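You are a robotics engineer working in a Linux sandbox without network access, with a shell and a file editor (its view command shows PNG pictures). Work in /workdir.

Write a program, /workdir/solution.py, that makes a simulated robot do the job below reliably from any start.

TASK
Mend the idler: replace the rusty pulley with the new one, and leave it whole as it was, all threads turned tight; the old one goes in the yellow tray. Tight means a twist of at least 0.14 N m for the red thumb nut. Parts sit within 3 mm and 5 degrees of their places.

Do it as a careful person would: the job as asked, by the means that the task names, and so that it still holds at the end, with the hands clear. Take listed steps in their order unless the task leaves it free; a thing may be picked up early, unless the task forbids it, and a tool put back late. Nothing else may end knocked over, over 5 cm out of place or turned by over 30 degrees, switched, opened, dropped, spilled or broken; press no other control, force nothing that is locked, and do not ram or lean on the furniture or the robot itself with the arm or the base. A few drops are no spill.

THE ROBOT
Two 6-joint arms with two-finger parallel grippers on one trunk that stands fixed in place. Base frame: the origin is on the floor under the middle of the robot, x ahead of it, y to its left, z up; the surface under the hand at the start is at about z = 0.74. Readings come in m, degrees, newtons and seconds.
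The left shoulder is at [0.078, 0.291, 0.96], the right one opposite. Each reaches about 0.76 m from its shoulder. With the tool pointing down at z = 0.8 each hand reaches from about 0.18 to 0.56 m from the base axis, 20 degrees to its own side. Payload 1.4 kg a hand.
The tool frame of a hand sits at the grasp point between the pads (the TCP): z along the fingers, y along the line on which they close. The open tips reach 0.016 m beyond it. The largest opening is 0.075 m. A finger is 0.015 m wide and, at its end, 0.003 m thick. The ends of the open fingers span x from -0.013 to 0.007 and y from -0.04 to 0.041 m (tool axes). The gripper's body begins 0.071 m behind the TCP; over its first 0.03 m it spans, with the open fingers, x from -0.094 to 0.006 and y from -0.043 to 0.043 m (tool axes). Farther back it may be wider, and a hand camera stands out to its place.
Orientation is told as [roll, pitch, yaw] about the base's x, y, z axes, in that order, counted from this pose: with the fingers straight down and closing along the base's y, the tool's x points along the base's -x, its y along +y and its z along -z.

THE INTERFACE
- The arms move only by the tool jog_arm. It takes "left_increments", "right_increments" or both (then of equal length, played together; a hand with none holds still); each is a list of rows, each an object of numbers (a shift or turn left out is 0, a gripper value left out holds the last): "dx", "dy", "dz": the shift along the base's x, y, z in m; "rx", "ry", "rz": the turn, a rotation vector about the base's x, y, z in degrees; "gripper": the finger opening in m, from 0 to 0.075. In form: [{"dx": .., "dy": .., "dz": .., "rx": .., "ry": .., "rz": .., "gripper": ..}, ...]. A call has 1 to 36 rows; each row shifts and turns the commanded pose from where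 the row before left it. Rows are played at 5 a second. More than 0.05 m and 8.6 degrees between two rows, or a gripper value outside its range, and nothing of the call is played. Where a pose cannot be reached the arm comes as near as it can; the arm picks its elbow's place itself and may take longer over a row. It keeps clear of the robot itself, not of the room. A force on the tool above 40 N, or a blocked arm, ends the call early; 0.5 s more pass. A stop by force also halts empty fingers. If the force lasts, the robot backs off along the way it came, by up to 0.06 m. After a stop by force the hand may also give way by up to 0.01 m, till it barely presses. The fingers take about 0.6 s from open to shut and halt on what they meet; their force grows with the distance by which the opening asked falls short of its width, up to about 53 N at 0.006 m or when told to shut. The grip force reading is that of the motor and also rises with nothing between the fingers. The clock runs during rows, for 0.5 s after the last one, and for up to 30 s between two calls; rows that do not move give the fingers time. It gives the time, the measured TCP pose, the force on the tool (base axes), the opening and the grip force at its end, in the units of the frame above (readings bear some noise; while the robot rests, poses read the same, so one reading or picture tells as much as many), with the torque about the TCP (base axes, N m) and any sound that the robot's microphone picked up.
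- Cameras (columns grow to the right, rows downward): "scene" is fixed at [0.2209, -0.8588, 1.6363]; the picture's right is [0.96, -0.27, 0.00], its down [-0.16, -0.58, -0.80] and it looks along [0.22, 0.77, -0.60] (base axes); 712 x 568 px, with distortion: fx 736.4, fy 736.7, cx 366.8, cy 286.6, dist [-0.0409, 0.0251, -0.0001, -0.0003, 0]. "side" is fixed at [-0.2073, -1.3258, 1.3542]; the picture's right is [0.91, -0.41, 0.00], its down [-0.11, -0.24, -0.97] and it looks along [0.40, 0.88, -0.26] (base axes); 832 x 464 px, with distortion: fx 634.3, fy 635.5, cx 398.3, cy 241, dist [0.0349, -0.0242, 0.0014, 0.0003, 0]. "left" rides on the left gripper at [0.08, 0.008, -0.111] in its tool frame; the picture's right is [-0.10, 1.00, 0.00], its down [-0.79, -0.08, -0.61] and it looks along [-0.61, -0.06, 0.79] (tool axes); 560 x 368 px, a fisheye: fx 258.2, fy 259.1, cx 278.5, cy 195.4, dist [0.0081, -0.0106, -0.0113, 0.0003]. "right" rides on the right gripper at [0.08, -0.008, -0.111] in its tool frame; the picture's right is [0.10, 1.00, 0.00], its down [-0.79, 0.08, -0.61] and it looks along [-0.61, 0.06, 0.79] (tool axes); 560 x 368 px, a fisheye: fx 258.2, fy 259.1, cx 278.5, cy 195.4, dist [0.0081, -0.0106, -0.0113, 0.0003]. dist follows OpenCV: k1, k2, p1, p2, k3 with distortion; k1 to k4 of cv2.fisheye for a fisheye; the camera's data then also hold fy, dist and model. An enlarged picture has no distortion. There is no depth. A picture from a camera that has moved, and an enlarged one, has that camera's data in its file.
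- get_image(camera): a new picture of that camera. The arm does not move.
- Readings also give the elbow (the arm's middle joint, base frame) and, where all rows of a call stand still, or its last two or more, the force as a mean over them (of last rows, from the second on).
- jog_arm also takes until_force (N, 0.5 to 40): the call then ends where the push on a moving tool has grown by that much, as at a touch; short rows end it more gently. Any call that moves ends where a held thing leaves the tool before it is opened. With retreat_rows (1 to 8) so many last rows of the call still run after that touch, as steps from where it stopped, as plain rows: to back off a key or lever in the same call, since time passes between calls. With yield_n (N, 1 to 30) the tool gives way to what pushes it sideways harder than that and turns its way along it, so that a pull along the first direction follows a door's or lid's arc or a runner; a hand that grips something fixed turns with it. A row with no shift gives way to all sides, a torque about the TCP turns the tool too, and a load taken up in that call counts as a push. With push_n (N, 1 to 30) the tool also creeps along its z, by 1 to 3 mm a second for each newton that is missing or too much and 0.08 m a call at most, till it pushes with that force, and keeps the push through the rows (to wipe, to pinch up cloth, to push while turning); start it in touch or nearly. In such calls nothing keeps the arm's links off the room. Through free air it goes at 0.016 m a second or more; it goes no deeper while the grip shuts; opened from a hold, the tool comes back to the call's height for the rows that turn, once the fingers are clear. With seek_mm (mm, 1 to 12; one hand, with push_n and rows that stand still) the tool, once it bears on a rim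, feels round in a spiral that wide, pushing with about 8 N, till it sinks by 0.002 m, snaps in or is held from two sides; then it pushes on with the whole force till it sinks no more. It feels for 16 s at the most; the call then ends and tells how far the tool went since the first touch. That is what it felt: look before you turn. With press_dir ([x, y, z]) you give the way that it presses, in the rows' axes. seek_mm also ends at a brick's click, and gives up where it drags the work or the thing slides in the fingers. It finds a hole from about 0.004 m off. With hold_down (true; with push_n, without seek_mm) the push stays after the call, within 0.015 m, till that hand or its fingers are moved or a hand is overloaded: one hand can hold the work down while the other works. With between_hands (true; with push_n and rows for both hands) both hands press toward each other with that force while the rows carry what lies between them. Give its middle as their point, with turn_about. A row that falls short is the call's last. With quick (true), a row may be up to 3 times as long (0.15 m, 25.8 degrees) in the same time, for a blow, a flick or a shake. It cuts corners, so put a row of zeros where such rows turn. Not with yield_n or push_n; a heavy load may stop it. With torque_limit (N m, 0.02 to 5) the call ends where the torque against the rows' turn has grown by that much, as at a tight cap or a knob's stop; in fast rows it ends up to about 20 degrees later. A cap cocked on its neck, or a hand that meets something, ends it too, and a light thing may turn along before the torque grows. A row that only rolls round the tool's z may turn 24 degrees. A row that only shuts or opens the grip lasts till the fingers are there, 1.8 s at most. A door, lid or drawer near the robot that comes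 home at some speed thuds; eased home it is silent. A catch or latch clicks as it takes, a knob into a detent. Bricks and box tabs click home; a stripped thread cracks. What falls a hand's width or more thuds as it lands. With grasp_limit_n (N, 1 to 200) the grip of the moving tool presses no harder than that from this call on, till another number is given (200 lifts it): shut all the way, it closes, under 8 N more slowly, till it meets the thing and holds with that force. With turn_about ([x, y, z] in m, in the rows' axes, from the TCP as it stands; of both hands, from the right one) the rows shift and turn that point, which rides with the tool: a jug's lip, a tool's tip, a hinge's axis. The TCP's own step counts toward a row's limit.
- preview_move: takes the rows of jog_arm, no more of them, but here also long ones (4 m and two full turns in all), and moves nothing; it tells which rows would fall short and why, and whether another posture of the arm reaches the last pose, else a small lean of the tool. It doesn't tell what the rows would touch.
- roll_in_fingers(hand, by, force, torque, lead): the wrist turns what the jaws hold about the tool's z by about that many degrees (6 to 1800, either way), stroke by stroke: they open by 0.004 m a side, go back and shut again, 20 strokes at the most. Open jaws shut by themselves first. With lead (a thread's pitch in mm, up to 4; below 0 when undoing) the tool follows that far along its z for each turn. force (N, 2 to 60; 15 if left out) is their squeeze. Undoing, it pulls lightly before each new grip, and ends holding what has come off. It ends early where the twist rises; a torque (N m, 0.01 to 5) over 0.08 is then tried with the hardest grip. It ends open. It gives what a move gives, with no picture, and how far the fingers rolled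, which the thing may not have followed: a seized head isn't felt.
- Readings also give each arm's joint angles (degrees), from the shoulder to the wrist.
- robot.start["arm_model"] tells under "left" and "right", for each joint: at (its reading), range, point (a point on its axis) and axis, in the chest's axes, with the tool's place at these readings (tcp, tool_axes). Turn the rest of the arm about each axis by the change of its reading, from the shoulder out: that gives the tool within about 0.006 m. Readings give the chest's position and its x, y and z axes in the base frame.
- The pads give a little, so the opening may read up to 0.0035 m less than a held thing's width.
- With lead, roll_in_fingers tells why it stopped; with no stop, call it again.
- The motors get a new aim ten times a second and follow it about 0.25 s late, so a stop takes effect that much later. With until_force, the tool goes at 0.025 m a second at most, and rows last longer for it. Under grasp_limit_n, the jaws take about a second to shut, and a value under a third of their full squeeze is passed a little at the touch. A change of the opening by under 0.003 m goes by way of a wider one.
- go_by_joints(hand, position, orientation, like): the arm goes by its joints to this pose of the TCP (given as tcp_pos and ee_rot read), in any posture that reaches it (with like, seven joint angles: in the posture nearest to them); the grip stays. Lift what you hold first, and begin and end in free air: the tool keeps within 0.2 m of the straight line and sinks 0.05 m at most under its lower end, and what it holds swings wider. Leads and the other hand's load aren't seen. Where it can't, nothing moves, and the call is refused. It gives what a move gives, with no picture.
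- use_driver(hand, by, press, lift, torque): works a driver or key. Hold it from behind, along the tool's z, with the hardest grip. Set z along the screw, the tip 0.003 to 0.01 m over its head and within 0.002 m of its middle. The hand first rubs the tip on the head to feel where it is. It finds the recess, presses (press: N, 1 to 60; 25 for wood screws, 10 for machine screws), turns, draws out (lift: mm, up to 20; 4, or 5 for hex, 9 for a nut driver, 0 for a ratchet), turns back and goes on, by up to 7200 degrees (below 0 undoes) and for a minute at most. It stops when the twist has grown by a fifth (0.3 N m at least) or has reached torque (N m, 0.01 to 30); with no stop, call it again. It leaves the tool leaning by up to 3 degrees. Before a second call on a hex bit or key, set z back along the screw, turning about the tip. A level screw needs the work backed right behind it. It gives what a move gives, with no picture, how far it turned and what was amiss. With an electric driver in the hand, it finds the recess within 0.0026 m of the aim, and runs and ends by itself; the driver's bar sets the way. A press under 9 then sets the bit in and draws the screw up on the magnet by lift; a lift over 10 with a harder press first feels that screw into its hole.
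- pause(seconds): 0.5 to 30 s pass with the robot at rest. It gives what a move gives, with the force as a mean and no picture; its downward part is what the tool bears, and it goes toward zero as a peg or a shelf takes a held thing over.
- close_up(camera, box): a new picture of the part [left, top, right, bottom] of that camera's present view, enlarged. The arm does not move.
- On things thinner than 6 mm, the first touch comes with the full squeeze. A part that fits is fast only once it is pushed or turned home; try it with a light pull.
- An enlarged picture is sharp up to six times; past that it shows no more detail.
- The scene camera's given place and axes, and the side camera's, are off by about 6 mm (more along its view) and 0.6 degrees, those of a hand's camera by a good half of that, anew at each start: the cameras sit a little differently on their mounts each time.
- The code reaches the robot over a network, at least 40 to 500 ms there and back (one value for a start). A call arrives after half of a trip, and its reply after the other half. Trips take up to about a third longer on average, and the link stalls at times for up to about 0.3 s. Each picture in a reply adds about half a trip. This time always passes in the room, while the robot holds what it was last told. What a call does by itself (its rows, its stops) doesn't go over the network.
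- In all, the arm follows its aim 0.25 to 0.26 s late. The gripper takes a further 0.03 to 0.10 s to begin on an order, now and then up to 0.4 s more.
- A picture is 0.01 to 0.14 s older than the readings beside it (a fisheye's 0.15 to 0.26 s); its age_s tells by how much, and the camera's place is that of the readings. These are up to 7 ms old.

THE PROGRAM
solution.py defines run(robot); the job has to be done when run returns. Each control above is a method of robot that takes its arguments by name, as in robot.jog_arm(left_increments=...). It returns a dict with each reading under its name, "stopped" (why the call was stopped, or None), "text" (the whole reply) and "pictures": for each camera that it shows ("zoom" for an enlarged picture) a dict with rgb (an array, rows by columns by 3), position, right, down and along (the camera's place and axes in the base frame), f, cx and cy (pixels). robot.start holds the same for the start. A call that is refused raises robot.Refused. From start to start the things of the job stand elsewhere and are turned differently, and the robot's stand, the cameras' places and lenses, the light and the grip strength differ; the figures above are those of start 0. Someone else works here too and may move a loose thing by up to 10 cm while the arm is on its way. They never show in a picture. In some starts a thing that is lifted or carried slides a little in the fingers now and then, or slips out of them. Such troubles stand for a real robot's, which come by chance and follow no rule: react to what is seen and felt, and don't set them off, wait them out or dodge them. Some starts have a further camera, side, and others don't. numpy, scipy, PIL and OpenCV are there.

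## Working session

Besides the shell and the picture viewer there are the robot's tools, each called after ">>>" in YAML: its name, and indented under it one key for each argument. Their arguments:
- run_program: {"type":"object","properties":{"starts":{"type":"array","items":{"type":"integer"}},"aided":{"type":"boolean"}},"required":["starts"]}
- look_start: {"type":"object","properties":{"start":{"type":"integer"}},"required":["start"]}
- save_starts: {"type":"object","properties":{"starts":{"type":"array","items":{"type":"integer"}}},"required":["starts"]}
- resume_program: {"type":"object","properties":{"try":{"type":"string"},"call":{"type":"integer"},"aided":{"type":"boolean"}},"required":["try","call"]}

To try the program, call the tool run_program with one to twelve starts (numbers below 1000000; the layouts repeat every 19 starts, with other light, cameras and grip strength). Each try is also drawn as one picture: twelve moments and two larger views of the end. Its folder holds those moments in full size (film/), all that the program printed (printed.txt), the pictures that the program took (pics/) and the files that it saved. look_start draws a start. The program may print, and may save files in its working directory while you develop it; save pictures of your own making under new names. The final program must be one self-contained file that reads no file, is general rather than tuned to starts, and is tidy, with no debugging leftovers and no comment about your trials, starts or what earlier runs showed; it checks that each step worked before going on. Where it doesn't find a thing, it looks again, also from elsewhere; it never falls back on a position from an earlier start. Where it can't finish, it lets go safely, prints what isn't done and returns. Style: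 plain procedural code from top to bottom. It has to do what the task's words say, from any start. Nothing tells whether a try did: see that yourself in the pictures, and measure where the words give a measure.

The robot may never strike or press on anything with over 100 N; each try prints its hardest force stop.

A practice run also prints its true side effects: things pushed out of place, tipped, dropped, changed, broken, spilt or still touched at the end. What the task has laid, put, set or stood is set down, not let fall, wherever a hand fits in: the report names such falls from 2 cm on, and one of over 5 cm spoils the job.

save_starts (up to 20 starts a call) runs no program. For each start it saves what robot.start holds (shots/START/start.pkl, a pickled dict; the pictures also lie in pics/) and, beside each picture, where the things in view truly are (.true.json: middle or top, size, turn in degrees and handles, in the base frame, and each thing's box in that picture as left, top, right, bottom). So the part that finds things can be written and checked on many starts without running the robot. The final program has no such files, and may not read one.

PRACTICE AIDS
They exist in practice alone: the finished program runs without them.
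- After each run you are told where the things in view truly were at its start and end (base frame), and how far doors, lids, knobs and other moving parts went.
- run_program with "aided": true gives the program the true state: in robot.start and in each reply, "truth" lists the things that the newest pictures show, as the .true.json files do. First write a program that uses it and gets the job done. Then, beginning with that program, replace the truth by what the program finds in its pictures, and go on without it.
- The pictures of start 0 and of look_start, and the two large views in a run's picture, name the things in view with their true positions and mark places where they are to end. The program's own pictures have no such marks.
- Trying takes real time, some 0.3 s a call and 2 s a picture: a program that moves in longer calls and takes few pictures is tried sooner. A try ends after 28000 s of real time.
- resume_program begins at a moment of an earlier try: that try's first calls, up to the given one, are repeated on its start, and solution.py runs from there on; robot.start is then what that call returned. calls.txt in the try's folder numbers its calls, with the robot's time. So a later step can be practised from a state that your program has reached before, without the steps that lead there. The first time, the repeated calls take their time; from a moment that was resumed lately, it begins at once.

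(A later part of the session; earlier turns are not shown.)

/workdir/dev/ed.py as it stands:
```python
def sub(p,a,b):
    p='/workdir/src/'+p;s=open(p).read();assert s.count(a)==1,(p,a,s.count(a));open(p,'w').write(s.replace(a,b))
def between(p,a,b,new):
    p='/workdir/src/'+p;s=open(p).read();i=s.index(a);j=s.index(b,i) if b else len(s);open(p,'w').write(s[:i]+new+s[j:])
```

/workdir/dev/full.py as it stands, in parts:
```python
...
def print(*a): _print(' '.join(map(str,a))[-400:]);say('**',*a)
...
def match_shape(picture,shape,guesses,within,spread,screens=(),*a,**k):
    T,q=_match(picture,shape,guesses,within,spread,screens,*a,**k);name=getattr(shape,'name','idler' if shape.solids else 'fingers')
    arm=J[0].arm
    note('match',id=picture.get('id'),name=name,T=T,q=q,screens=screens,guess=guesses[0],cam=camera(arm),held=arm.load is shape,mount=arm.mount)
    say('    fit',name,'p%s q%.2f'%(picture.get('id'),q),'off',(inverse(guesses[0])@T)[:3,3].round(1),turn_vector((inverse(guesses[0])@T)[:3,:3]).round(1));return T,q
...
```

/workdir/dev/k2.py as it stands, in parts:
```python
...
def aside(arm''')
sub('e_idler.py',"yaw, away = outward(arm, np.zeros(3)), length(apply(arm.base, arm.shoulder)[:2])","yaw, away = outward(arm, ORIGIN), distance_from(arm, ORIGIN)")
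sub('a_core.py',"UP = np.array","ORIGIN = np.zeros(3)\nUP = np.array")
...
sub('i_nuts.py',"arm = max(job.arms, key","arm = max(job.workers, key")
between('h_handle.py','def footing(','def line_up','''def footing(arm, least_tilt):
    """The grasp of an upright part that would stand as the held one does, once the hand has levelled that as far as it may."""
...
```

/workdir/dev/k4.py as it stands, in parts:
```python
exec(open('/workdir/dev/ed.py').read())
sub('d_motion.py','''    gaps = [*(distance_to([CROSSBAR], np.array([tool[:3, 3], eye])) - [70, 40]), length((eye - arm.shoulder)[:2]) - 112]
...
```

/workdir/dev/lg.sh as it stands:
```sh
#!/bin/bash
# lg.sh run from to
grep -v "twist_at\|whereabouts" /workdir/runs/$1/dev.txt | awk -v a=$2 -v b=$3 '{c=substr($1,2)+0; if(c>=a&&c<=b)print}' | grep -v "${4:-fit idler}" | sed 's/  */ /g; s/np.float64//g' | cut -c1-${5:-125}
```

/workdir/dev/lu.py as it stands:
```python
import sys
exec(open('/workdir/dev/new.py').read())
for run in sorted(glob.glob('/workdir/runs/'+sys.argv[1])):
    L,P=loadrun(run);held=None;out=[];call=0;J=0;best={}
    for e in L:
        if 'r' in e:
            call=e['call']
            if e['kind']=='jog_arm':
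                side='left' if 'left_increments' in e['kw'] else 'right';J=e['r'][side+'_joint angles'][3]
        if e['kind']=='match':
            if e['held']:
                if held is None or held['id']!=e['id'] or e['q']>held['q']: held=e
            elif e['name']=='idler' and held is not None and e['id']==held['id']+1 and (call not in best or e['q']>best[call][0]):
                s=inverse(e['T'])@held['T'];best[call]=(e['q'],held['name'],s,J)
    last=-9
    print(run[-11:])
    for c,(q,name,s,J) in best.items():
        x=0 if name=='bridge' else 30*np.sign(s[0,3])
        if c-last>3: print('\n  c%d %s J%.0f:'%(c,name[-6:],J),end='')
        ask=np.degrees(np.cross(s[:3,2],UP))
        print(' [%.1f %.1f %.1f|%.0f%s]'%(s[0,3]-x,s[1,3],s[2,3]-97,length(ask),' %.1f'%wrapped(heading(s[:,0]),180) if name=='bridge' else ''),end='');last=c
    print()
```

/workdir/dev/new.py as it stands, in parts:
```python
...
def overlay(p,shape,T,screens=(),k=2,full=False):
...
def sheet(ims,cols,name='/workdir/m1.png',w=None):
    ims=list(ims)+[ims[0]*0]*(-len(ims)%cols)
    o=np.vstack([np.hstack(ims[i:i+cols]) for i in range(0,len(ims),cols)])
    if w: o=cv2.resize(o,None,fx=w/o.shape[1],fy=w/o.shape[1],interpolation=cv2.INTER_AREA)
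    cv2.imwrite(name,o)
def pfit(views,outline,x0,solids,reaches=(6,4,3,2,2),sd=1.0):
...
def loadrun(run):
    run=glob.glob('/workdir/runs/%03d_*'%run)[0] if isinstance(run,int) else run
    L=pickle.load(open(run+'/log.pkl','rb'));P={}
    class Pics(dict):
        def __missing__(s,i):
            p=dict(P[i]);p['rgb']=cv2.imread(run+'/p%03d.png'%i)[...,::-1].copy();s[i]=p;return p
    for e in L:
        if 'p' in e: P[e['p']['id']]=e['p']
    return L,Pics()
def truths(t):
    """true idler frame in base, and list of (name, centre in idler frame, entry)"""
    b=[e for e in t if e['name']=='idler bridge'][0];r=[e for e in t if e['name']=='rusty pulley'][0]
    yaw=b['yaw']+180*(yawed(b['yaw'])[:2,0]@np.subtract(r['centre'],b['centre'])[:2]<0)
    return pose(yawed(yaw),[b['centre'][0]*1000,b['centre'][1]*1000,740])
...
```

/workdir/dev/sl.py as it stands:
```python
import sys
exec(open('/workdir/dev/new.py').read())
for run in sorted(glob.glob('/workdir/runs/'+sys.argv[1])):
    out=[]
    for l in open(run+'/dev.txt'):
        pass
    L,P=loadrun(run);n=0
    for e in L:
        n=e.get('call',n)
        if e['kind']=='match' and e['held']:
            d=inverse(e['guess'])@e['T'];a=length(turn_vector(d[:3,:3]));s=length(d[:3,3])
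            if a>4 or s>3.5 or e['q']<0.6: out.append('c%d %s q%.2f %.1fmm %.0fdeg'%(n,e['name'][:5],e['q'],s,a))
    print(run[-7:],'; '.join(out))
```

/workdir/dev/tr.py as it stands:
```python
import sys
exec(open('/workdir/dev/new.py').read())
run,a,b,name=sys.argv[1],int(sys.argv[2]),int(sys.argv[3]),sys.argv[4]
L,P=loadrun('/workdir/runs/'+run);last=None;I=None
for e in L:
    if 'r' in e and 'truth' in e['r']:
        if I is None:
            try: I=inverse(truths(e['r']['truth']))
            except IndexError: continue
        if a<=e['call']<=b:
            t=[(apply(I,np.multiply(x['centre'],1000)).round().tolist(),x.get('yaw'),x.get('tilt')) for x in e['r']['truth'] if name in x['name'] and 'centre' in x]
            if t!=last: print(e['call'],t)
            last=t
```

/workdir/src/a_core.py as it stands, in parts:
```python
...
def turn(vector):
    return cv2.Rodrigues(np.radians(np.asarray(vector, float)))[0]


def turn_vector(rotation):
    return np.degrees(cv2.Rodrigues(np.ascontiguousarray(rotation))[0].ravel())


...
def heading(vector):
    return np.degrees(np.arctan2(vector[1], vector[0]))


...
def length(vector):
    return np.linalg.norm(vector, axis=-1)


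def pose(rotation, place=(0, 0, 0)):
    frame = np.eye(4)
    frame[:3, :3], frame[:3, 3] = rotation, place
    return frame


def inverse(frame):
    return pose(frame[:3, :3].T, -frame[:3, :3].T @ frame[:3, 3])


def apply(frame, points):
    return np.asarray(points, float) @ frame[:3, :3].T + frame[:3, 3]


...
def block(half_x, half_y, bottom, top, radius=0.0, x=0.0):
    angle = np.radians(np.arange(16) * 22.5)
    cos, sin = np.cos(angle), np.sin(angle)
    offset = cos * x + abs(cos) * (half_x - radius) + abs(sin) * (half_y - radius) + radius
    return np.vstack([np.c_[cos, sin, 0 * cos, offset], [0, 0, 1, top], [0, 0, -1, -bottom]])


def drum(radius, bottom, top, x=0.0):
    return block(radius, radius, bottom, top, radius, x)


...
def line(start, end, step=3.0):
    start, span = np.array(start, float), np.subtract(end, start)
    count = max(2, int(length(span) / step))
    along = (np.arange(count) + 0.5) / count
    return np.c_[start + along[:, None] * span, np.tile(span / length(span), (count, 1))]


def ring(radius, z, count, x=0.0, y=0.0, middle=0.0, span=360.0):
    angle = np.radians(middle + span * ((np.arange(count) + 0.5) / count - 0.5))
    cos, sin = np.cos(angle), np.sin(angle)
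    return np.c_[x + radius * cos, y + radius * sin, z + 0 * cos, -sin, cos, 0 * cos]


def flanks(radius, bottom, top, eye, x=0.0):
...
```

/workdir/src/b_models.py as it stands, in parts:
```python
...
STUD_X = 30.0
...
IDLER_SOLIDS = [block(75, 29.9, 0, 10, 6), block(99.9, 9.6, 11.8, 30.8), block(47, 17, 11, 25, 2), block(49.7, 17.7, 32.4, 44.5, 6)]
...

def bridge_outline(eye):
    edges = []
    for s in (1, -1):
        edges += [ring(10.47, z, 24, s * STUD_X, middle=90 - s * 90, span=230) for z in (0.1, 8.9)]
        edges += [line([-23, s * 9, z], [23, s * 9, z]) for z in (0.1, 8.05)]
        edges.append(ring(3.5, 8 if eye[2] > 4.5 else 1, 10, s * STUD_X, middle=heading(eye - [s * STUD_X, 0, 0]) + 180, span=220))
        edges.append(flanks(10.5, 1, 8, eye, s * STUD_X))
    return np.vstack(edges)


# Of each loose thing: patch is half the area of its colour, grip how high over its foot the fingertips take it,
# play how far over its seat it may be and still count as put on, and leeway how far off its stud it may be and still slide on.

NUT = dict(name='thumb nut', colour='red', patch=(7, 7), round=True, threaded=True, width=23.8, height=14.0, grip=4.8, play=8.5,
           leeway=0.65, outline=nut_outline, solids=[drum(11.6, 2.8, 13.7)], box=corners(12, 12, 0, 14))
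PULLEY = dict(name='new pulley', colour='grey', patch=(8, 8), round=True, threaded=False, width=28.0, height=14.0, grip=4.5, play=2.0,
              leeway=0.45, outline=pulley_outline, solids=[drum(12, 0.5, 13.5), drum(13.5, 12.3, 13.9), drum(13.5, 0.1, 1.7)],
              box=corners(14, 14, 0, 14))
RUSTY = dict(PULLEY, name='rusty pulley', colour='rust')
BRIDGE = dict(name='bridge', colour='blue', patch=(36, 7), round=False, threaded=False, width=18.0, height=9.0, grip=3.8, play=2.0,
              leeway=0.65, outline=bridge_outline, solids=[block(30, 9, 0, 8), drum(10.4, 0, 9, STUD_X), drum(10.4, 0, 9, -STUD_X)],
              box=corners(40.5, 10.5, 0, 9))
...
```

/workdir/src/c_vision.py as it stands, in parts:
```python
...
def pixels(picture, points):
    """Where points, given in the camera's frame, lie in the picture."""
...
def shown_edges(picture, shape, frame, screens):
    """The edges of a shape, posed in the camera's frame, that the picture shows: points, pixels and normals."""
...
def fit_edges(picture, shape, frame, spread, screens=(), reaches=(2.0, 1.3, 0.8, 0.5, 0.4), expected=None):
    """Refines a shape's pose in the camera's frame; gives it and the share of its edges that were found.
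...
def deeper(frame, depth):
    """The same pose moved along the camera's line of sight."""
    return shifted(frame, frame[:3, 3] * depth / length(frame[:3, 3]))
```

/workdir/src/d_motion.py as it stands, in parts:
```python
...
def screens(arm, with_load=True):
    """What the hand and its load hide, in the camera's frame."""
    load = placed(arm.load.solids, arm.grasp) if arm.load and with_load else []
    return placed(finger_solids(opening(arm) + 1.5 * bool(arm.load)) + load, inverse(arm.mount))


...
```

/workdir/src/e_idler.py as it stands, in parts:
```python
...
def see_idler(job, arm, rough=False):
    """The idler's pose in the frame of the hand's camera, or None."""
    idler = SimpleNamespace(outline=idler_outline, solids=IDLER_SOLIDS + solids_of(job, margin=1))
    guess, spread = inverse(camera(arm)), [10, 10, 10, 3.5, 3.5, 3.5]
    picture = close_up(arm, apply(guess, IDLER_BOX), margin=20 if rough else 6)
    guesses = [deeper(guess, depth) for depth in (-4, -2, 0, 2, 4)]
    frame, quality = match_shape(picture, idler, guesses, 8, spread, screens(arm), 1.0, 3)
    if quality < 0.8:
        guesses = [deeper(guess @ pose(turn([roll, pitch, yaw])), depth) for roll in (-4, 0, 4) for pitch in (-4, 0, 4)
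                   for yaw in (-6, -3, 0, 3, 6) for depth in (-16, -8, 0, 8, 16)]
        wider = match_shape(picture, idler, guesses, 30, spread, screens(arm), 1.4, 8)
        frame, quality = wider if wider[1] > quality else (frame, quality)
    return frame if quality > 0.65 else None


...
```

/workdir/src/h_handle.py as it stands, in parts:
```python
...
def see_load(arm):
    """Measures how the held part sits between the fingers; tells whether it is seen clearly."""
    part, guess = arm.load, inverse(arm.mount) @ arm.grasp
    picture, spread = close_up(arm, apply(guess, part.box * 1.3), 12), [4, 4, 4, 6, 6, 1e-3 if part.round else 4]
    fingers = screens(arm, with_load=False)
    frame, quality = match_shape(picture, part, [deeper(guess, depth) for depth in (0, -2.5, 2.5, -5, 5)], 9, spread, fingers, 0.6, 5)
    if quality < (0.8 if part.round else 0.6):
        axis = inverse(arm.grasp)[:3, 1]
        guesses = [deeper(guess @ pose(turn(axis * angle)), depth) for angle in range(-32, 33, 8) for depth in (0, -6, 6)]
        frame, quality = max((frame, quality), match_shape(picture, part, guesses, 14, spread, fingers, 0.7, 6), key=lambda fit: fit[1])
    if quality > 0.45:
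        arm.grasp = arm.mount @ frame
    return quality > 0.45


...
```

```bash
cd /workdir; sed -i '/for l in open/,+1d' dev/sl.py; python3 dev/sl.py '019_*';  python3 dev/sl.py '020_*'; python3 dev/lu.py '020_*' | cut -c1-200 | head -40
```

```text
start40 
start41 c211 new p q0.99 4.2mm 1deg; c255 bridg q0.62 3.6mm 3deg; c258 bridg q0.64 3.6mm 3deg; c261 bridg q0.57 0.1mm 0deg; c261 bridg q0.58 0.1mm 32deg; c281 thumb q0.90 4.3mm 0deg
start47 
start48 
start51 c136 thumb q0.88 3.9mm 2deg
start52 
start55 
start56 c71 thumb q0.86 4.8mm 1deg
start57 c240 bridg q0.70 4.3mm 1deg
start58 
start59 
start60 c211 new p q0.97 5.0mm 1deg; c275 thumb q0.89 4.1mm 0deg
start61 
start62 
start63 
start64 
start65 
start68 
start69 
start72 
020_start57

  c207 pulley J83: [0.9 -0.3 4.2|0] [0.7 -0.5 0.2|0] [-0.5 -1.2 -0.7|0] [-0.2 0.3 -0.4|0]
  c243 bridge J66: [1.6 1.5 4.2|0 0.3] [-0.1 -0.7 2.2|2 0.1] [1.0 1.0 -2.8|2 -0.3] [0.2 0.1 0.5|0 0.3]
  c275 mb nut J79: [0.8 -0.9 4.7|0] [0.8 0.1 -0.2|0] [-0.6 -0.4 0.7|0]
  c407 mb nut J65: [2.4 0.1 0.5|0] [-0.3 -0.9 1.4|0] [-0.1 0.7 0.6|0]
020_start58

  c213 pulley J82: [1.0 0.2 2.0|0] [0.0 -0.3 0.7|0]
  c249 bridge J72: [1.1 0.7 3.0|1 0.6] [-0.2 -1.0 -0.3|0 0.3] [0.0 0.1 1.0|0 -0.0]
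  c278 mb nut J77: [-0.5 -0.7 4.8|0] [-0.1 0.2 0.4|0]
  c399 mb nut J66: [1.3 0.1 2.5|1] [1.1 -1.1 -1.8|0] [-0.1 0.0 -0.0|0]
  c432 mb nut J62: [0.7 -0.4 3.9|0] [-0.3 -1.0 -8.8|2] [-0.4 1.4 8.8|2] [-0.4 -0.1 -0.1|0]
020_start59

  c211 pulley J75: [-0.9 1.8 2.8|0] [1.0 0.1 0.3|0] [-0.3 -0.0 -0.3|0]
  c244 bridge J72: [0.6 -0.4 3.4|1 0.2] [-0.1 0.2 0.3|0 -0.1]
  c270 mb nut J71: [-0.4 -0.6 3.6|0] [-0.3 -0.5 0.0|0]
  c398 mb nut J83: [1.9 -0.2 3.2|0] [0.2 0.5 0.6|0]
020_start60

  c214 pulley J74: [0.2 -0.6 2.7|0] [-0.8 0.7 0.9|0] [0.0 -0.5 0.4|0]
  c248 bridge J57: [0.9 1.1 2.7|1 0.7] [0.4 1.1 -0.4|0 0.1] [-0.4 -0.2 0.5|0 -0.0]
  c278 mb nut J75: [0.9 -2.4 4.9|0] [0.9 -0.1 0.0|0] [0.1 -0.9 -0.8|0] [-0.1 -0.6 -0.0|0]
  c403 mb nut J55: [5.3 -0.7 1.8|0] [0.1 0.5 -0.5|0]
020_start61

  c208 pulley J84: [1.8 1.3 3.7|0] [-1.0 0.2 -0.7|0] [0.7 -0.3 0.6|0] [-0.5 0.3 -0.5|0]
  c244 bridge J80: [1.5 0.8 4.3|0 0.1] [-0.8 0.5 -1.0|0 0.2] [0.8 0.4 1.1|2 0.1] [0.1 0.2 -1.3|1 -0.2]
  c275 mb nut J77: [1.9 1.0 3.8|0] [-1.2 -0.3 0.2|0] [-0.1 0.5 -0.2|0]
  c405 mb nut J86: [2.4 1.9 3.1|0] [0.1 -0.1 0.6|0]
020_start62

  c209 pulley J76: [0.2 2.7 2.7|0] [0.4 -1.4 0.9|0] [0.6 -1.0 -0.1|0] [0.1 0.6 0.9|0]
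  c246 bridge J74: [1.6 1.7 3.8|0 0.2] [-0.7 -1.5 0.4|0 -0.1] [-0.1 0.5 0.6|0 -0.1]
  c276 mb nut J70: [1.0 -0.8 3.1|0] [0.4 -1.1 -1.0|0] [-1.6 -0.7 -0.1|0] [-1.0 1.2 -2.0|0] [0.4 0.0 -0.0|0]
  c414 mb nut J83: [5.3 1.7 4.1|1] [-0.6 -1.4 1.2|0] [-0.2 -0.7 0.3|0]
020_start63

  c209 pulley J82: [0.3 0.8 2.9|0] [1.3 -1.4 1.6|0] [0.2 -0.5 -0.2|0]
```

```bash
cd /workdir; dev/lg.sh 019_start41 243 275 "zzz" 120 | grep -v "see_part"; echo; dev/lg.sh 020_start58 392 452 "zzz" 120 | grep -v "see_part"; python3 dev/tr.py 020_start58 404 430 nut | cut -c1-160 | head -24
```

```text
c244 t421 fit idler p48 q0.91 off [-1.9 -1.1 -2.9] [ 0.1 -0. 0. ]
c245 t421 fit new pulley p49 q0.95 off [0. 0.2 0.2] [ 0. -0.1 0. ]
c245 t421 ===== put the bridge on
c245 t421 plan bridge idler = left <[ 4.7 0. 18.3] y-0 l158.0> idler
c245 t421 > pick_up left bridge
c247 t426 fit bridge p50 q0.85 off [-1.9 -2.6 -1.7] [-0.4 0.3 0.2]
c251 t432 > put_on left
c253 t435 fit bridge p51 q0.67 off [-1.7 0.5 -1.3] [ 0.4 0.4 -0.5]
c253 t435 > line_up left <[ 2.5 -0.2 118.4] y0 l158.4>
c255 t438 fit bridge p52 q0.62 off [1. 0.1 3.4] [ 0.1 2.8 -0.4]
c256 t438 fit idler p53 q0.83 off [-2.2 -0.6 -3. ] [-0. -0. -0.2]
c258 t440 fit bridge p54 q0.64 off [-0.8 -0.2 -3.5] [-0.7 -2.8 0.2]
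c259 t440 fit idler p55 q0.83 off [-2.1 -1. -2.8] [-0.1 0. -0.3]
c261 t443 fit bridge p56 q0.57 off [ 0. 0.1 -0. ] [ 0. -0.1 0. ]
c261 t443 fit bridge p56 q0.58 off [0. 0. 0.] [ 0.2 -32.1 -0.1]
c262 t443 fit idler p57 q0.81 off [-2.4 -0.7 -2.6] [ 0. 0. -0.2]
c264 t447 slide ((-7.080177622456091), 4) {} came -8.1 z 88.8 F [ 2.4 -0.3 1.3] w 17.2
c269 t453 slide ((-19.022417727024646), 4) {'give': 3.5} came -16.1 z 72.7 F [ 2.5 -0.7 5.3] w 17.2
c272 t456 fit idler p58 q0.87 off [-2.2 -0.8 -2.3] [-0. 0.1 -0.3]
c273 t456 fit bridge p59 q0.90 off [-0.3 0.4 -1.2] [-0.5 -0. 0.2]
c273 t456 ===== screw the first nut tight
c273 t456 plan thumb nut idler = left <[ 5.1 0. 19.2] y180 l158.0> idler
c273 t456 > pick_up left thumb nut
c275 t462 fit thumb nut p60 q0.86 off [-0.7 -0.9 -3.4] [ 0.3 0.1 -0. ]

c394 t736 > put_on left
c396 t739 fit thumb nut p70 q0.89 off [-0.7 -0.8 0.3] [-1.1 1.2 0. ]
c396 t739 > line_up left <[-27.4 1.2 119. ] y23 l158.3>
c398 t742 fit thumb nut p71 q0.87 off [-0. 0.1 0. ] [ 0.2 -0.1 -0. ]
c399 t742 fit idler p72 q0.74 off [-3.4 -1. -3. ] [-0.4 0.3 -0.1]
c399 t742 fit idler p72 q0.75 off [ -8.5 -3.4 -13.3] [3.6 4.2 5.9]
c401 t746 fit thumb nut p73 q0.89 off [-0. 0.1 0. ] [ 0.1 -0.1 -0. ]
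c402 t746 fit idler p74 q0.73 off [-4. -0.9 -2.8] [-0.5 0.4 -0.2]
c402 t746 fit idler p74 q0.73 off [ -9.2 -3.5 -13.1] [3.4 4.3 5.8]
c404 t750 fit thumb nut p75 q0.87 off [ 0. -0.1 -0. ] [-0.1 -0. -0. ]
c405 t750 fit idler p76 q0.77 off [-3.5 -1.1 -3.4] [-0.5 0.3 -0.2]
c405 t750 fit idler p76 q0.75 off [ -8.7 -3.7 -13.8] [3.5 4.3 5.9]
c407 t755 slide ((-7.971699631090743), 4) {} came -6.5 z 90.8 F [-1.8 1.4 0.1] w 22.8
c410 t759 slide ((-12.502756987609288), 3) {'give': 2.5} came -2.1 z 89.6 F [ 5.4 -2.1 4.2] w 22.5
c413 t762 fit idler p77 q0.74 off [-2.5 -1.5 -2.8] [-0.4 0.2 -0. ]
c413 t762 fit idler p77 q0.74 off [ -5.6 -3.3 -12.7] [3.6 4.9 5.9]
c414 t762 fit thumb nut p78 q0.84 off [-3.1 -0.2 4.4] [ 0.2 -1.2 0. ]
c414 t762 plan thumb nut idler = left <[ 5.1 0. 19.2] y180 l158.0> idler
c414 t762 > pick_up left thumb nut
c416 t767 fit idler p79 q0.85 off [-3.7 -2.2 -4.1] [-0.4 0.1 0. ]
c417 t767 fit thumb nut p80 q0.76 off [-0.4 -0.2 5.9] [ 0.3 -0.4 0. ]
c419 t771 fit idler p81 q0.87 off [-1.8 -0.8 -4.3] [-0.2 0. -0.2]
c420 t771 fit thumb nut p82 q0.82 off [-0.3 -0.3 6. ] [ 0.4 -0.4 -0. ]
c426 t781 slide ((12.480147590487803), 5.5) {'give': 5} came 10.8 z 99.8 F [ 0. -0.2 -1.7] w 22.7
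c427 t782 > put_on left
c429 t785 fit thumb nut p83 q0.84 off [-1.2 -0.5 -0.2] [-0.1 0.2 0. ]
c429 t785 > line_up left <[-26.3 0.6 118.5] y12 l158.1>
c431 t788 fit thumb nut p84 q0.84 off [0.2 0.1 0.2] [-0.1 -0.1 0. ]
c432 t788 fit idler p85 q0.92 off [-1.8 -1. -3.4] [-0.3 0.1 -0.2]
c434 t791 fit thumb nut p86 q0.90 off [0.1 0.1 0.1] [-0.1 -0.1 0. ]
c435 t791 fit idler p87 q0.77 off [-2.3 -1.1 -2.7] [-0.4 0.2 -0.2]
c435 t791 fit idler p87 q0.78 off [-3.5 -2.6 -6.8] [2.5 2. 5.7]
c437 t796 fit thumb nut p88 q0.85 off [-0.1 -0.2 -0.1] [0. 0.1 0. ]
c438 t796 fit idler p89 q0.93 off [-1.9 -1.2 -3.4] [-0.2 0.1 -0.2]
c440 t798 fit thumb nut p90 q0.87 off [-0. 0.1 0. ] [ 0.1 0.1 -0. ]
c441 t798 fit idler p91 q0.90 off [-2. -0.8 -3.4] [-0.3 0.1 -0.2]
c443 t802 slide ((-7.907171148256879), 4) {} came -8.2 z 88.9 F [ 1.6 -1.1 1.5] w 22.7
c446 t806 slide ((-10.706964393039101), 3) {'give': 2.5} came -1.2 z 88.6 F [-6.1 3.3 0.7] w 22.7
c449 t810 fit idler p92 q0.98 off [-1.6 -1.7 -2.9] [-0.4 0. -0.1]
c450 t810 fit thumb nut p93 q0.81 off [-0.2 -0.2 5.7] [0.1 0. 0. ]
c452 t814 fit idler p94 q0.87 off [-0.7 -1.3 -4.1] [-0.2 0.1 -0.2]
404 [([30.0, 0.0, 90.0], -119.0, 0), ([-29.0, 1.0, 105.0], -105.0, 0)]
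406 [([30.0, 0.0, 90.0], -119.0, 0), ([-29.0, 1.0, 102.0], -105.0, 0)]
407 [([30.0, 0.0, 90.0], -119.0, 0), ([-30.0, 0.0, 98.0], -105.0, 1)]
408 [([30.0, 0.0, 90.0], -119.0, 0), ([-30.0, 0.0, 97.0], -105.0, 0)]
409 [([30.0, 0.0, 90.0], -119.0, 0), ([-30.0, 0.0, 96.0], -105.0, 0)]
411 [([30.0, 0.0, 90.0], -119.0, 0), ([-30.0, 0.0, 97.0], -105.0, 0)]
424 [([30.0, 0.0, 90.0], -119.0, 0), ([-31.0, 0.0, 99.0], -105.0, 0)]
425 [([30.0, 0.0, 90.0], -119.0, 0), ([-31.0, 1.0, 102.0], -105.0, 0)]
426 [([30.0, 0.0, 90.0], -119.0, 0), ([-31.0, 0.0, 107.0], -105.0, 0)]
427 [([30.0, 0.0, 90.0], -119.0, 0), ([-31.0, 1.0, 131.0], -105.0, 0)]
428 [([30.0, 0.0, 90.0], -119.0, 0), ([-32.0, 2.0, 123.0], -152.0, 0)]
429 [([30.0, 0.0, 90.0], -119.0, 0), ([-32.0, 2.0, 124.0], -153.0, 0)]
430 [([30.0, 0.0, 90.0], -119.0, 0), ([-28.0, 0.0, 109.0], -152.0, 0)]
```

```bash
cd /workdir; cat > dev/ov.py <<'E'
import sys
exec(open('/workdir/dev/new.py').read())
L,P=loadrun('/workdir/runs/'+sys.argv[1]);ims=[]
S={'thumb nut':NUT,'new pulley':PULLEY,'rusty pulley':RUSTY,'bridge':BRIDGE,'idler':dict(outline=idler_outline,solids=IDLER_SOLIDS)}
for i in map(int,sys.argv[2:]):
    e=max([e for e in L if e['kind']=='match' and e['id']==i],key=lambda e:e['q'])
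    im=overlay(P[i],SimpleNamespace(**S[e['name']]),e['T'],e['screens']);cv2.putText(im,'%d %.2f'%(i,e['q']),(5,20),0,.7,(0,255,255),2);ims.append(im)
sheet(ims,min(3,len(ims)))
E
python3 dev/ov.py 020_start58 77 87 89; cp m1.png m2.png;  python3 dev/ov.py 019_start41 52 54 56
```

```text
(no output)
```

View /workdir/m2.png

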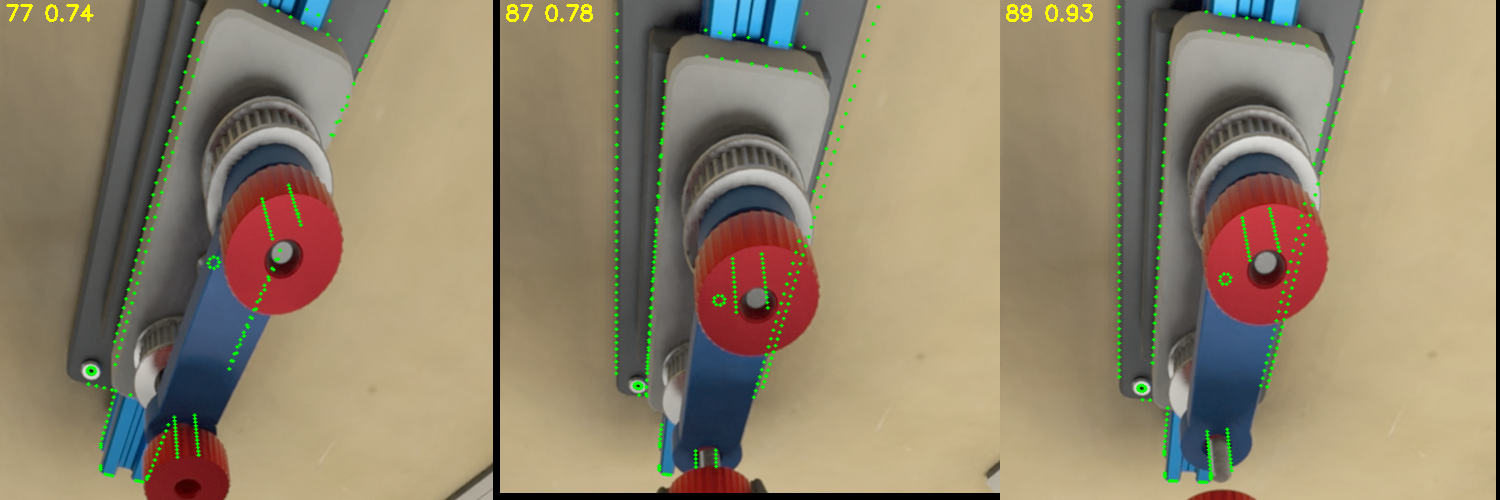

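View /workdir/m1.png

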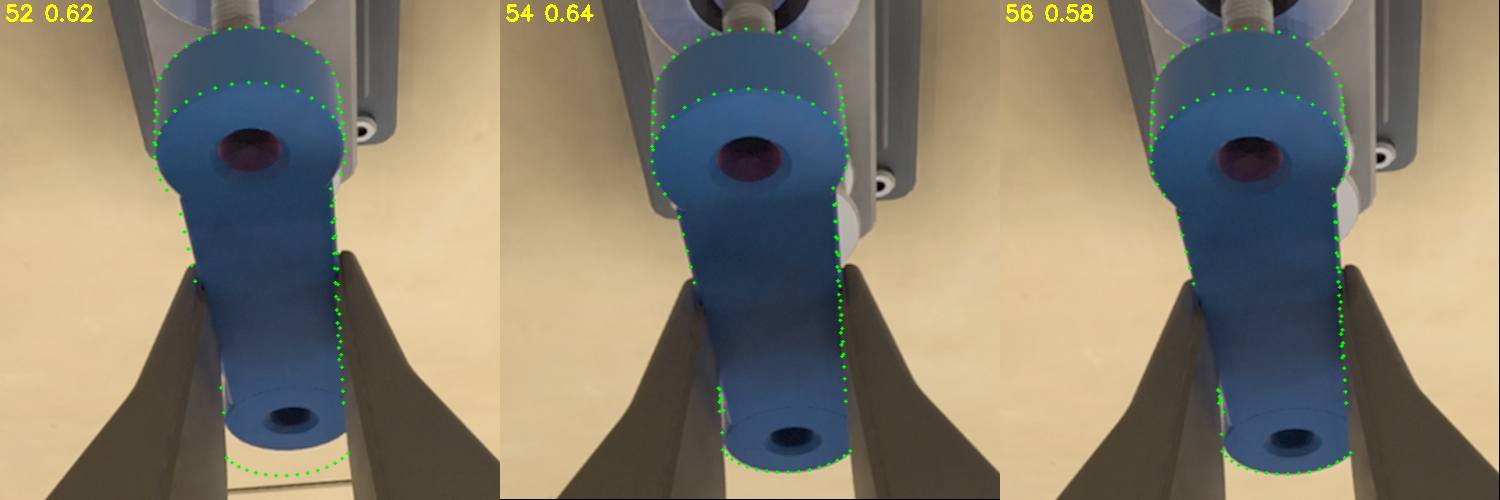

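```bash
cd /workdir; cat > dev/k5.py <<'E'
exec(open('/workdir/dev/ed.py').read())
sub('b_models.py',"ring(3.5, 8 if eye[2] > 4.5 else 1, 10, s * STUD_X, middle=heading(eye - [s * STUD_X, 0, 0]) + 180, span=220)","ring(3.5, 8 if eye[2] > 4.5 else 1, 20, s * STUD_X)")
sub('b_models.py',"drum(10.4, 0, 9, STUD_X), drum(10.4, 0, 9, -STUD_X)","drum(10.4, 0.8, 8.2, STUD_X), drum(10.4, 0.8, 8.2, -STUD_X)")
sub('b_models.py',"block(30, 9, 0, 8)","block(24, 9, 0, 8)")
E
python3 dev/k5.py; cat > dev/k6.py <<'E'
exec(open('/workdir/dev/new.py').read())
B=SimpleNamespace(**BRIDGE);rows=[];D=[]
for run in sorted(glob.glob('/workdir/runs/019_*')+glob.glob('/workdir/runs/020_*')):
    L,P=loadrun(run);seen=set();out=[];k=0
    for e in L:
        if e['kind']=='match' and e['name']=='idler':
            k+=1
            if e['id'] not in seen and k>6 and e['q']>0.8:
                d=inverse(deeper(e['guess'],4))@e['T'];D.append(np.r_[d[:3,3],turn_vector(d[:3,:3]),length(e['T'][:3,3])-length(e['guess'][:3,3])-4])
            seen.add(e['id'])
        if e['kind']=='match' and e['name']=='bridge' and e['held'] and e['id'] not in seen:
            seen.add(e['id'])
            T,q=match_shape(P[e['id']],B,[deeper(e['guess'],d) for d in (0,-2.5,2.5,-5,5)],9,[4,4,4,6,6,4],e['screens'],0.6,5)
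            d=inverse(e['T'])@T;out.append('%.2f>%.2f(%.1f)'%(e['q'],q,length(d[:3,3])))
    print(run[-7:],' '.join(out))
D=np.array(D);print(len(D));print(np.percentile(D,[0.5,5,50,95,99.5],axis=0))
E
python3 dev/k6.py
```

```text
start40 0.80>0.69(0.8) 0.77>0.66(1.0) 0.76>0.68(1.0) 0.68>0.70(1.1)
start41 0.66>0.67(0.2) 0.67>0.66(0.3) 0.62>0.57(3.7) 0.64>0.57(0.1) 0.57>0.54(0.4)
start47 0.68>0.62(0.3) 0.79>0.69(0.3) 0.74>0.66(0.2) 0.75>0.66(0.5) 0.73>0.65(0.3)
start48 0.74>0.72(0.2) 0.66>0.70(0.4) 0.67>0.66(1.2) 0.64>0.63(2.2) 0.68>0.62(0.9) 0.70>0.67(0.9) 0.68>0.66(1.1)
start51 0.76>0.72(0.1) 0.77>0.73(0.2) 0.77>0.73(0.1) 0.80>0.75(0.2) 0.75>0.73(0.2) 0.76>0.73(0.1) 0.74>0.68(0.2)
start52 0.71>0.62(0.3) 0.68>0.64(0.3) 0.67>0.63(0.2) 0.69>0.60(0.4)
start55 0.72>0.65(1.1) 0.66>0.65(0.4) 0.73>0.69(0.9) 0.75>0.67(0.8)
start56 0.79>0.74(0.9) 0.69>0.68(1.0) 0.77>0.63(1.1) 0.78>0.71(1.4) 0.77>0.70(1.0)
start57 0.67>0.70(0.3) 0.70>0.62(0.3) 0.69>0.61(0.2) 0.72>0.66(2.3) 0.70>0.66(1.0) 0.68>0.64(0.3)
start58 0.65>0.69(0.9) 0.65>0.58(0.4) 0.73>0.63(0.5) 0.73>0.62(0.6) 0.71>0.61(0.2)
start59 0.74>0.63(0.8) 0.64>0.61(0.1) 0.68>0.63(0.5) 0.68>0.63(0.8)
start60 0.74>0.69(0.4) 0.67>0.65(0.4) 0.63>0.64(0.2) 0.66>0.66(0.5) 0.68>0.66(0.2)
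start61 0.76>0.68(1.0) 0.70>0.64(1.2) 0.72>0.68(1.1) 0.73>0.66(1.1) 0.67>0.68(1.4) 0.69>0.70(0.2)
start62 0.74>0.66(0.6) 0.68>0.61(1.1) 0.73>0.65(1.3) 0.69>0.67(0.9) 0.71>0.63(1.3)
start63 0.68>0.66(0.3) 0.69>0.68(0.2) 0.74>0.64(1.8) 0.73>0.70(1.1) 0.70>0.60(0.2)
start64 0.62>0.73(0.3) 0.77>0.70(0.2) 0.76>0.70(0.2) 0.75>0.70(0.1)
start65 0.70>0.67(0.3) 0.70>0.61(0.2) 0.66>0.64(0.2) 0.72>0.66(0.2)
start68 0.72>0.73(0.2)
start69 0.75>0.70(0.9) 0.68>0.65(1.2) 0.69>0.64(0.9) 0.66>0.67(1.0)
start72 0.72>0.64(1.5) 0.78>0.72(0.8) 0.73>0.72(0.4) 0.74>0.70(1.2) 0.69>0.67(1.8) 0.72>0.70(0.6) 0.77>0.69(0.9)
528
[[-2.85 -2.67 -1.35 -0.47 -0.38 -0.36 -1.83]
 [-2.25 -1.53 -1.03 -0.26 -0.22 -0.28 -0.93]
 [-0.17 -0.15 -0.01 -0.03  0.01 -0.1  -0.03]
 [ 1.52  1.66  1.02  0.14  0.24  0.15  0.69]
 [ 3.3   2.39  1.5   0.29  0.33  0.29  1.27]]
```

```bash
cd /workdir; cat > dev/k7.py <<'E'
exec(open('/workdir/dev/new.py').read())
B=SimpleNamespace(**BRIDGE);ims=[]
for run,held in (('019_start51',1),('020_start61',1),('020_start61',0)):
    L,P=loadrun('/workdir/runs/'+run)
    e=[e for e in L if e['kind']=='match' and e['name']=='bridge' and e['held']==held][-2]
    p=P[e['id']];_,u,_=shown_edges(p,B,e['T'],e['screens'])
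    for x in (30,-30):
        c=pixels(p,apply(e['T'],[x,0,6]));s=int(15*p['f']/apply(e['T'],[x,0,6])[2]);k=400/(2*s)
        M=np.array([[k,0,200-k*c[0]],[0,k,200-k*c[1]]]);im=cv2.warpAffine(p['rgb'][...,::-1],M,(400,400),flags=cv2.INTER_CUBIC)
        im=(255*(im/255)**0.6).astype('u1')
        for a in u@M[:,:2].T+M[:,2]: cv2.circle(im,tuple((a*8).astype(int).tolist()),10,(0,255,0),-1,cv2.LINE_AA,3)
        ims.append(im)
sheet(ims[0::2]+ims[1::2],3)
E
python3 dev/k7.py
```

```text
(no output)
```

View /workdir/m1.png

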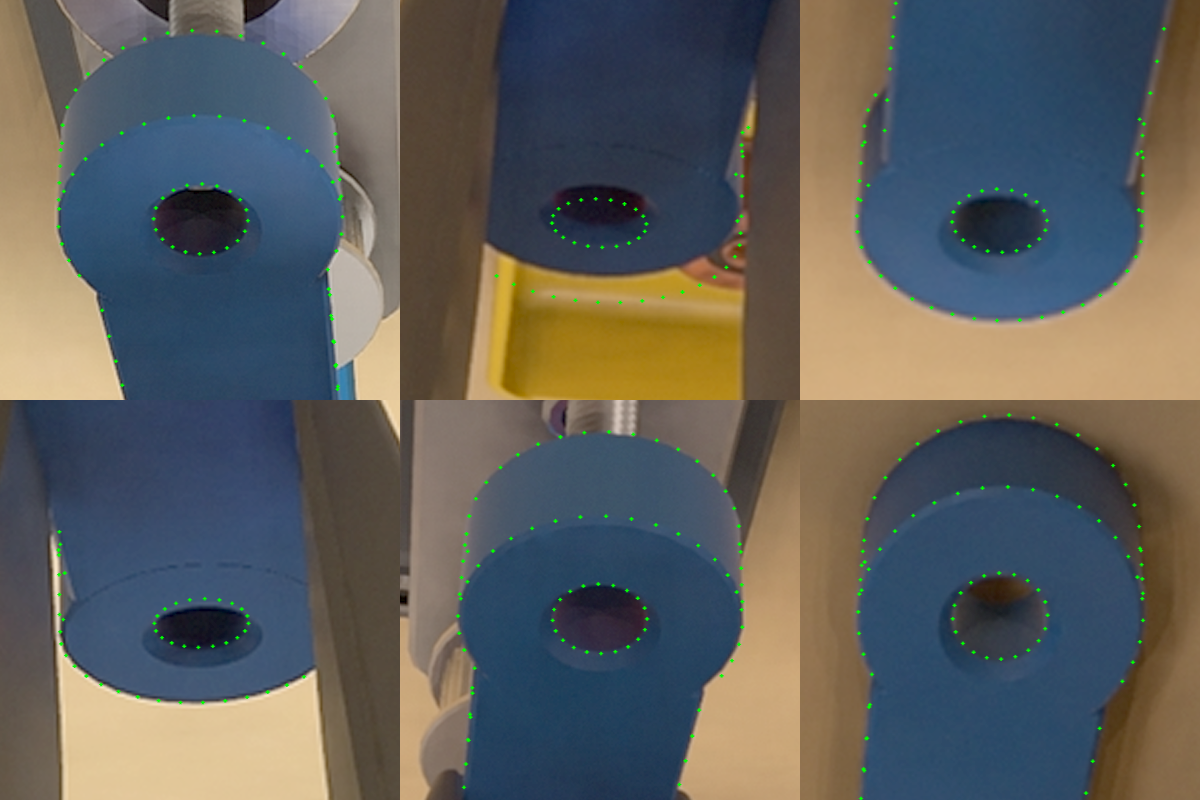

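```bash
cd /workdir; cat > dev/k8.py <<'E'
exec(open('/workdir/dev/new.py').read())
V=[]
for run in sorted(glob.glob('/workdir/runs/020_*')):
    L,P=loadrun(run)
    V+=[(P[e['id']],e['T'],e['screens']) for e in L if e['kind']=='match' and e['name']=='bridge' and not e['held'] and e['q']>0.85]
print(len(V))
def far(x,eye): return np.vstack([ring(x[0],x[1],12,s*30,middle=heading(eye-[s*30,0,0])+180,span=200) for s in (1,-1)])
def near(x,eye): return np.vstack([ring(x[0],x[1],6,s*30,middle=heading(eye-[s*30,0,0]),span=70) for s in (1,-1)])
def top(x,eye): return np.vstack([ring(x[0],x[1],24,s*30,middle=90-s*90,span=230) for s in (1,-1)])
pfit(V,far,[3.5,8],[drum(1,0,1)],(3,2,2));pfit(V,near,[4.5,9],[drum(1,0,1)],(3,2,2));pfit(V,top,[10.47,8.9],[drum(1,0,1)],(3,2,2));pfit(V,top,[10.47,0.1],BRIDGE['solids'],(3,2,2))
def side(x,eye): return np.vstack([line([-21,s*x[0],x[1]],[21,s*x[0],x[1]]) for s in (1,-1)])
pfit(V,side,[9,8.05],[drum(1,0,1)],(3,2,2));pfit(V,side,[9,0.1],[block(24,8.5,0,8)],(3,2,2))
E
python3 dev/k8.py
```

```text
14
[3.39 8.34] [0.02 0.04] 0.71
[3.78 8.74] [0.06 0.08] 0.77
[10.47  8.86] [0.01 0.01] 0.94
[10.51  0.66] [0.01 0.04] 0.83
[9.03 8.34] [0.01 0.08] 0.96
[9.06 0.29] [0.01 0.15] 0.58
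```

```bash
cd /workdir; cat > dev/k8.py <<'E'
exec(open('/workdir/dev/new.py').read())
V=[]
for run in sorted(glob.glob('/workdir/runs/020_*')+glob.glob('/workdir/runs/019_*')):
    L,P=loadrun(run)
    V+=[[P[e['id']],e['T'],e['screens']] for e in L if e['kind']=='match' and e['name']=='bridge' and e['q']>(0.76 if e['held'] else 0.82)]
print(len(V))
x=np.array([3.4,8.35,3.8,8.75,10.47,0.6,9.03,8.3,0.3])
def outline(x,eye):
    edges=[]
    for s in (1,-1):
        near=heading(eye-[s*30,0,0])
        edges+=[ring(x[4],z,24,s*30,middle=90-s*90,span=230) for z in (x[5],8.9)]
        edges+=[line([-22,s*x[6],z],[22,s*x[6],z],4) for z in (x[8],x[7])]
        edges+=[ring(x[0],x[1],12,s*30,middle=near+180,span=220),ring(x[2],x[3],5,s*30,middle=near,span=80)]
    return np.vstack(edges)
solids=[block(24,9,0.3,8.3),drum(10.4,.6,8.4,30),drum(10.4,.6,8.4,-30)]
for it in range(3):
    B=SimpleNamespace(outline=lambda eye:outline(x,eye),solids=solids);Q=[]
    for v in V: v[1],q=fit_edges(v[0],B,v[1],[4,4,4,6,6,4],v[2],(0.8,0.5,0.4,0.4));Q.append(q)
    print(np.percentile(Q,[0,10,50,90]))
    x=pfit(V,outline,x,solids,(3,2,2))
E
python3 dev/k8.py
```

```text
63
[0.75 0.81 0.88 0.95]
[ 3.45  8.29  3.87  8.88 10.47  0.6   9.03  8.49  0.59] [0.01 0.01 0.03 0.03 0.   0.01 0.01 0.05 0.15] 0.88
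[0.76 0.81 0.9  0.95]
[ 3.47  8.28  3.87  8.89 10.47  0.61  9.02  8.55  0.71] [0.01 0.01 0.03 0.03 0.   0.01 0.   0.05 0.15] 0.89
[0.77 0.8  0.9  0.95]
[ 3.47  8.28  3.86  8.89 10.47  0.61  9.02  8.58  0.76] [0.01 0.01 0.03 0.03 0.   0.01 0.01 0.05 0.15] 0.89
```

```bash
cd /workdir; cat > dev/k9.py <<'E'
exec(open('/workdir/dev/ed.py').read())
between('b_models.py','def bridge_outline','\n\n# Of each loose','''def bridge_outline(eye):
    edges, side = [], np.sign(eye[2] - 4.5)
    for s in (1, -1):
        near = heading(eye - [s * STUD_X, 0, 0])
        edges += [ring(10.47, z, 24, s * STUD_X, middle=90 - s * 90, span=230) for z in (0.35, 8.65)]
        edges += [line([-22, s * 9.02, z], [22, s * 9.02, z], 4) for z in (0.5, 8.4)]
        edges += [ring(3.47, 4.5 + 3.55 * side, 12, s * STUD_X, middle=near + 180, span=220),
                  ring(3.87, 4.5 + 4.15 * side, 5, s * STUD_X, middle=near, span=80), flanks(10.47, 2, 7, eye, s * STUD_X)]
    return np.vstack(edges)
''')
sub('b_models.py',"[block(24, 9, 0, 8), drum(10.4, 0.8, 8.2, STUD_X), drum(10.4, 0.8, 8.2, -STUD_X)]","[block(24, 9, 0.7, 8.3), drum(10.4, 0.7, 8.3, STUD_X), drum(10.4, 0.7, 8.3, -STUD_X)]")
between('h_handle.py','    fingers = screens(arm, with_load=False)','    if quality > 0.45:','''    fingers, axis, best = screens(arm, with_load=False), inverse(arm.grasp)[:3, 1], (guess, 0.0)
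    for angles, within in ((range(-4, 5, 2), 9), (range(-40, 41, 4), 16)):
        if best[1] < 0.75:
            guesses = [deeper(guess @ pose(turn(axis * angle)), depth) for angle in angles for depth in (0, -2.5, 2.5, -5, 5)]
            best = max(best, match_shape(picture, part, guesses, within, spread, fingers, 0.6, 8), key=lambda fit: fit[1])
''')
sub('h_handle.py','''    if quality > 0.45:
        arm.grasp = arm.mount @ frame
    return quality > 0.45
''','''    if best[1] > 0.55:
        arm.grasp = arm.mount @ best[0]
    return best[1] > 0.55
''')
sub('e_idler.py',"    if quality < 0.8:\n","    if quality < (0.8 if len(arm.views) < 3 else 0.65):\n")
E
python3 dev/k9.py; cat > dev/k6.py <<'E'
exec(open('/workdir/dev/new.py').read())
B=SimpleNamespace(**BRIDGE);D=[]
for run in sorted(glob.glob('/workdir/runs/019_*')+glob.glob('/workdir/runs/020_*')):
    L,P=loadrun(run);seen=set();out=[];k=0;last=None
    for e in L:
        if e['kind']=='match' and e['name']=='idler':
            k+=1
            if e['id'] not in seen and k>6: D.append(e['q'])
            seen.add(e['id'])
        if e['kind']=='match' and e['name']=='bridge' and e['held'] and e['id'] not in seen:
            seen.add(e['id']);axis=np.array([0,1.,0])
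            T,q=match_shape(P[e['id']],B,[deeper(e['guess']@pose(turn(axis*a)),d) for a in range(-4,5,2) for d in (0,-2.5,2.5,-5,5)],9,[4,4,4,6,6,4],e['screens'],0.6,8)
            d=inverse(T if last is None else last)@T;last=T;out.append('%.2f(%.1f,%.1f)'%(q,length(d[:3,3]),length(turn_vector(d[:3,:3]))))
    print(run[-7:],' '.join(out))
print(np.percentile(D,[0,1,5,50]))
E
time python3 dev/k6.py
```

```text
start40 0.89(0.0,0.0) 0.88(1.3,0.3) 0.77(0.1,0.1) 0.84(0.1,0.1)
start41 0.84(0.0,0.0) 0.88(1.7,0.5) 0.77(0.2,0.4) 0.77(0.2,0.2) 0.75(0.1,0.3)
start47 0.89(0.0,0.0) 0.89(1.9,0.3) 0.87(0.1,0.0) 0.87(0.0,0.1) 0.89(0.1,0.0)
start48 0.94(0.0,0.0) 0.79(3.5,169.6) 0.83(0.2,0.4) 0.78(0.1,0.4) 0.84(0.1,0.2) 0.84(0.1,0.1) 0.83(0.0,0.0)
start51 0.95(0.0,0.0) 0.94(2.4,0.3) 0.96(0.0,0.1) 0.95(0.0,0.1) 0.95(0.1,0.2) 0.95(0.0,0.0) 0.90(0.2,0.1)
start52 0.82(0.0,0.0) 0.79(1.3,0.3) 0.77(0.1,0.2) 0.78(0.1,0.5)
start55 0.90(0.0,0.0) 0.87(2.4,0.6) 0.89(0.3,0.1) 0.86(0.1,0.2)
start56 0.91(0.0,0.0) 0.83(5.3,0.4) 0.78(0.0,0.1) 0.82(0.1,0.0) 0.83(0.1,0.2)
start57 0.88(0.0,0.0) 0.89(4.4,0.4) 0.89(0.2,0.0) 0.89(0.1,0.1) 0.87(0.2,0.2) 0.89(0.2,0.1)
start58 0.87(0.0,0.0) 0.82(1.2,9.2) 0.82(0.0,0.0) 0.78(0.1,0.1) 0.81(0.0,0.1)
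start59 0.76(0.0,0.0) 0.73(1.6,0.9) 0.68(0.1,0.2) 0.66(0.1,0.1)
start60 0.87(0.0,0.0) 0.79(1.0,0.7) 0.81(0.0,0.0) 0.84(0.1,0.1) 0.84(0.0,0.0)
start61 0.83(0.0,0.0) 0.84(1.1,0.3) 0.88(0.1,0.1) 0.82(0.2,0.4) 0.82(0.1,0.1) 0.83(0.0,0.1)
start62 0.77(0.0,0.0) 0.72(0.4,0.5) 0.72(0.1,0.0) 0.73(0.1,0.2) 0.75(0.1,0.1)
start63 0.91(0.0,0.0) 0.90(3.3,0.8) 0.85(0.1,0.1) 0.90(0.4,0.3) 0.83(0.3,0.3)
start64 0.94(0.0,0.0) 0.92(0.9,0.6) 0.93(0.2,0.1) 0.94(0.0,0.1)
start65 0.84(0.0,0.0) 0.78(3.2,0.2) 0.80(0.1,0.5) 0.84(0.3,1.0)
start68 0.91(0.0,0.0)
start69 0.91(0.0,0.0) 0.82(2.2,0.5) 0.79(0.2,0.2) 0.80(0.3,0.8)
start72 0.87(0.0,0.0) 0.89(1.8,0.9) 0.88(0.0,0.0) 0.83(0.1,0.2) 0.80(0.2,0.2) 0.89(0.3,0.2) 0.87(0.2,0.2)
[0.44 0.66 0.76 0.91]
real	0m13.960s
user	0m13.898s
sys	0m0.200s
```

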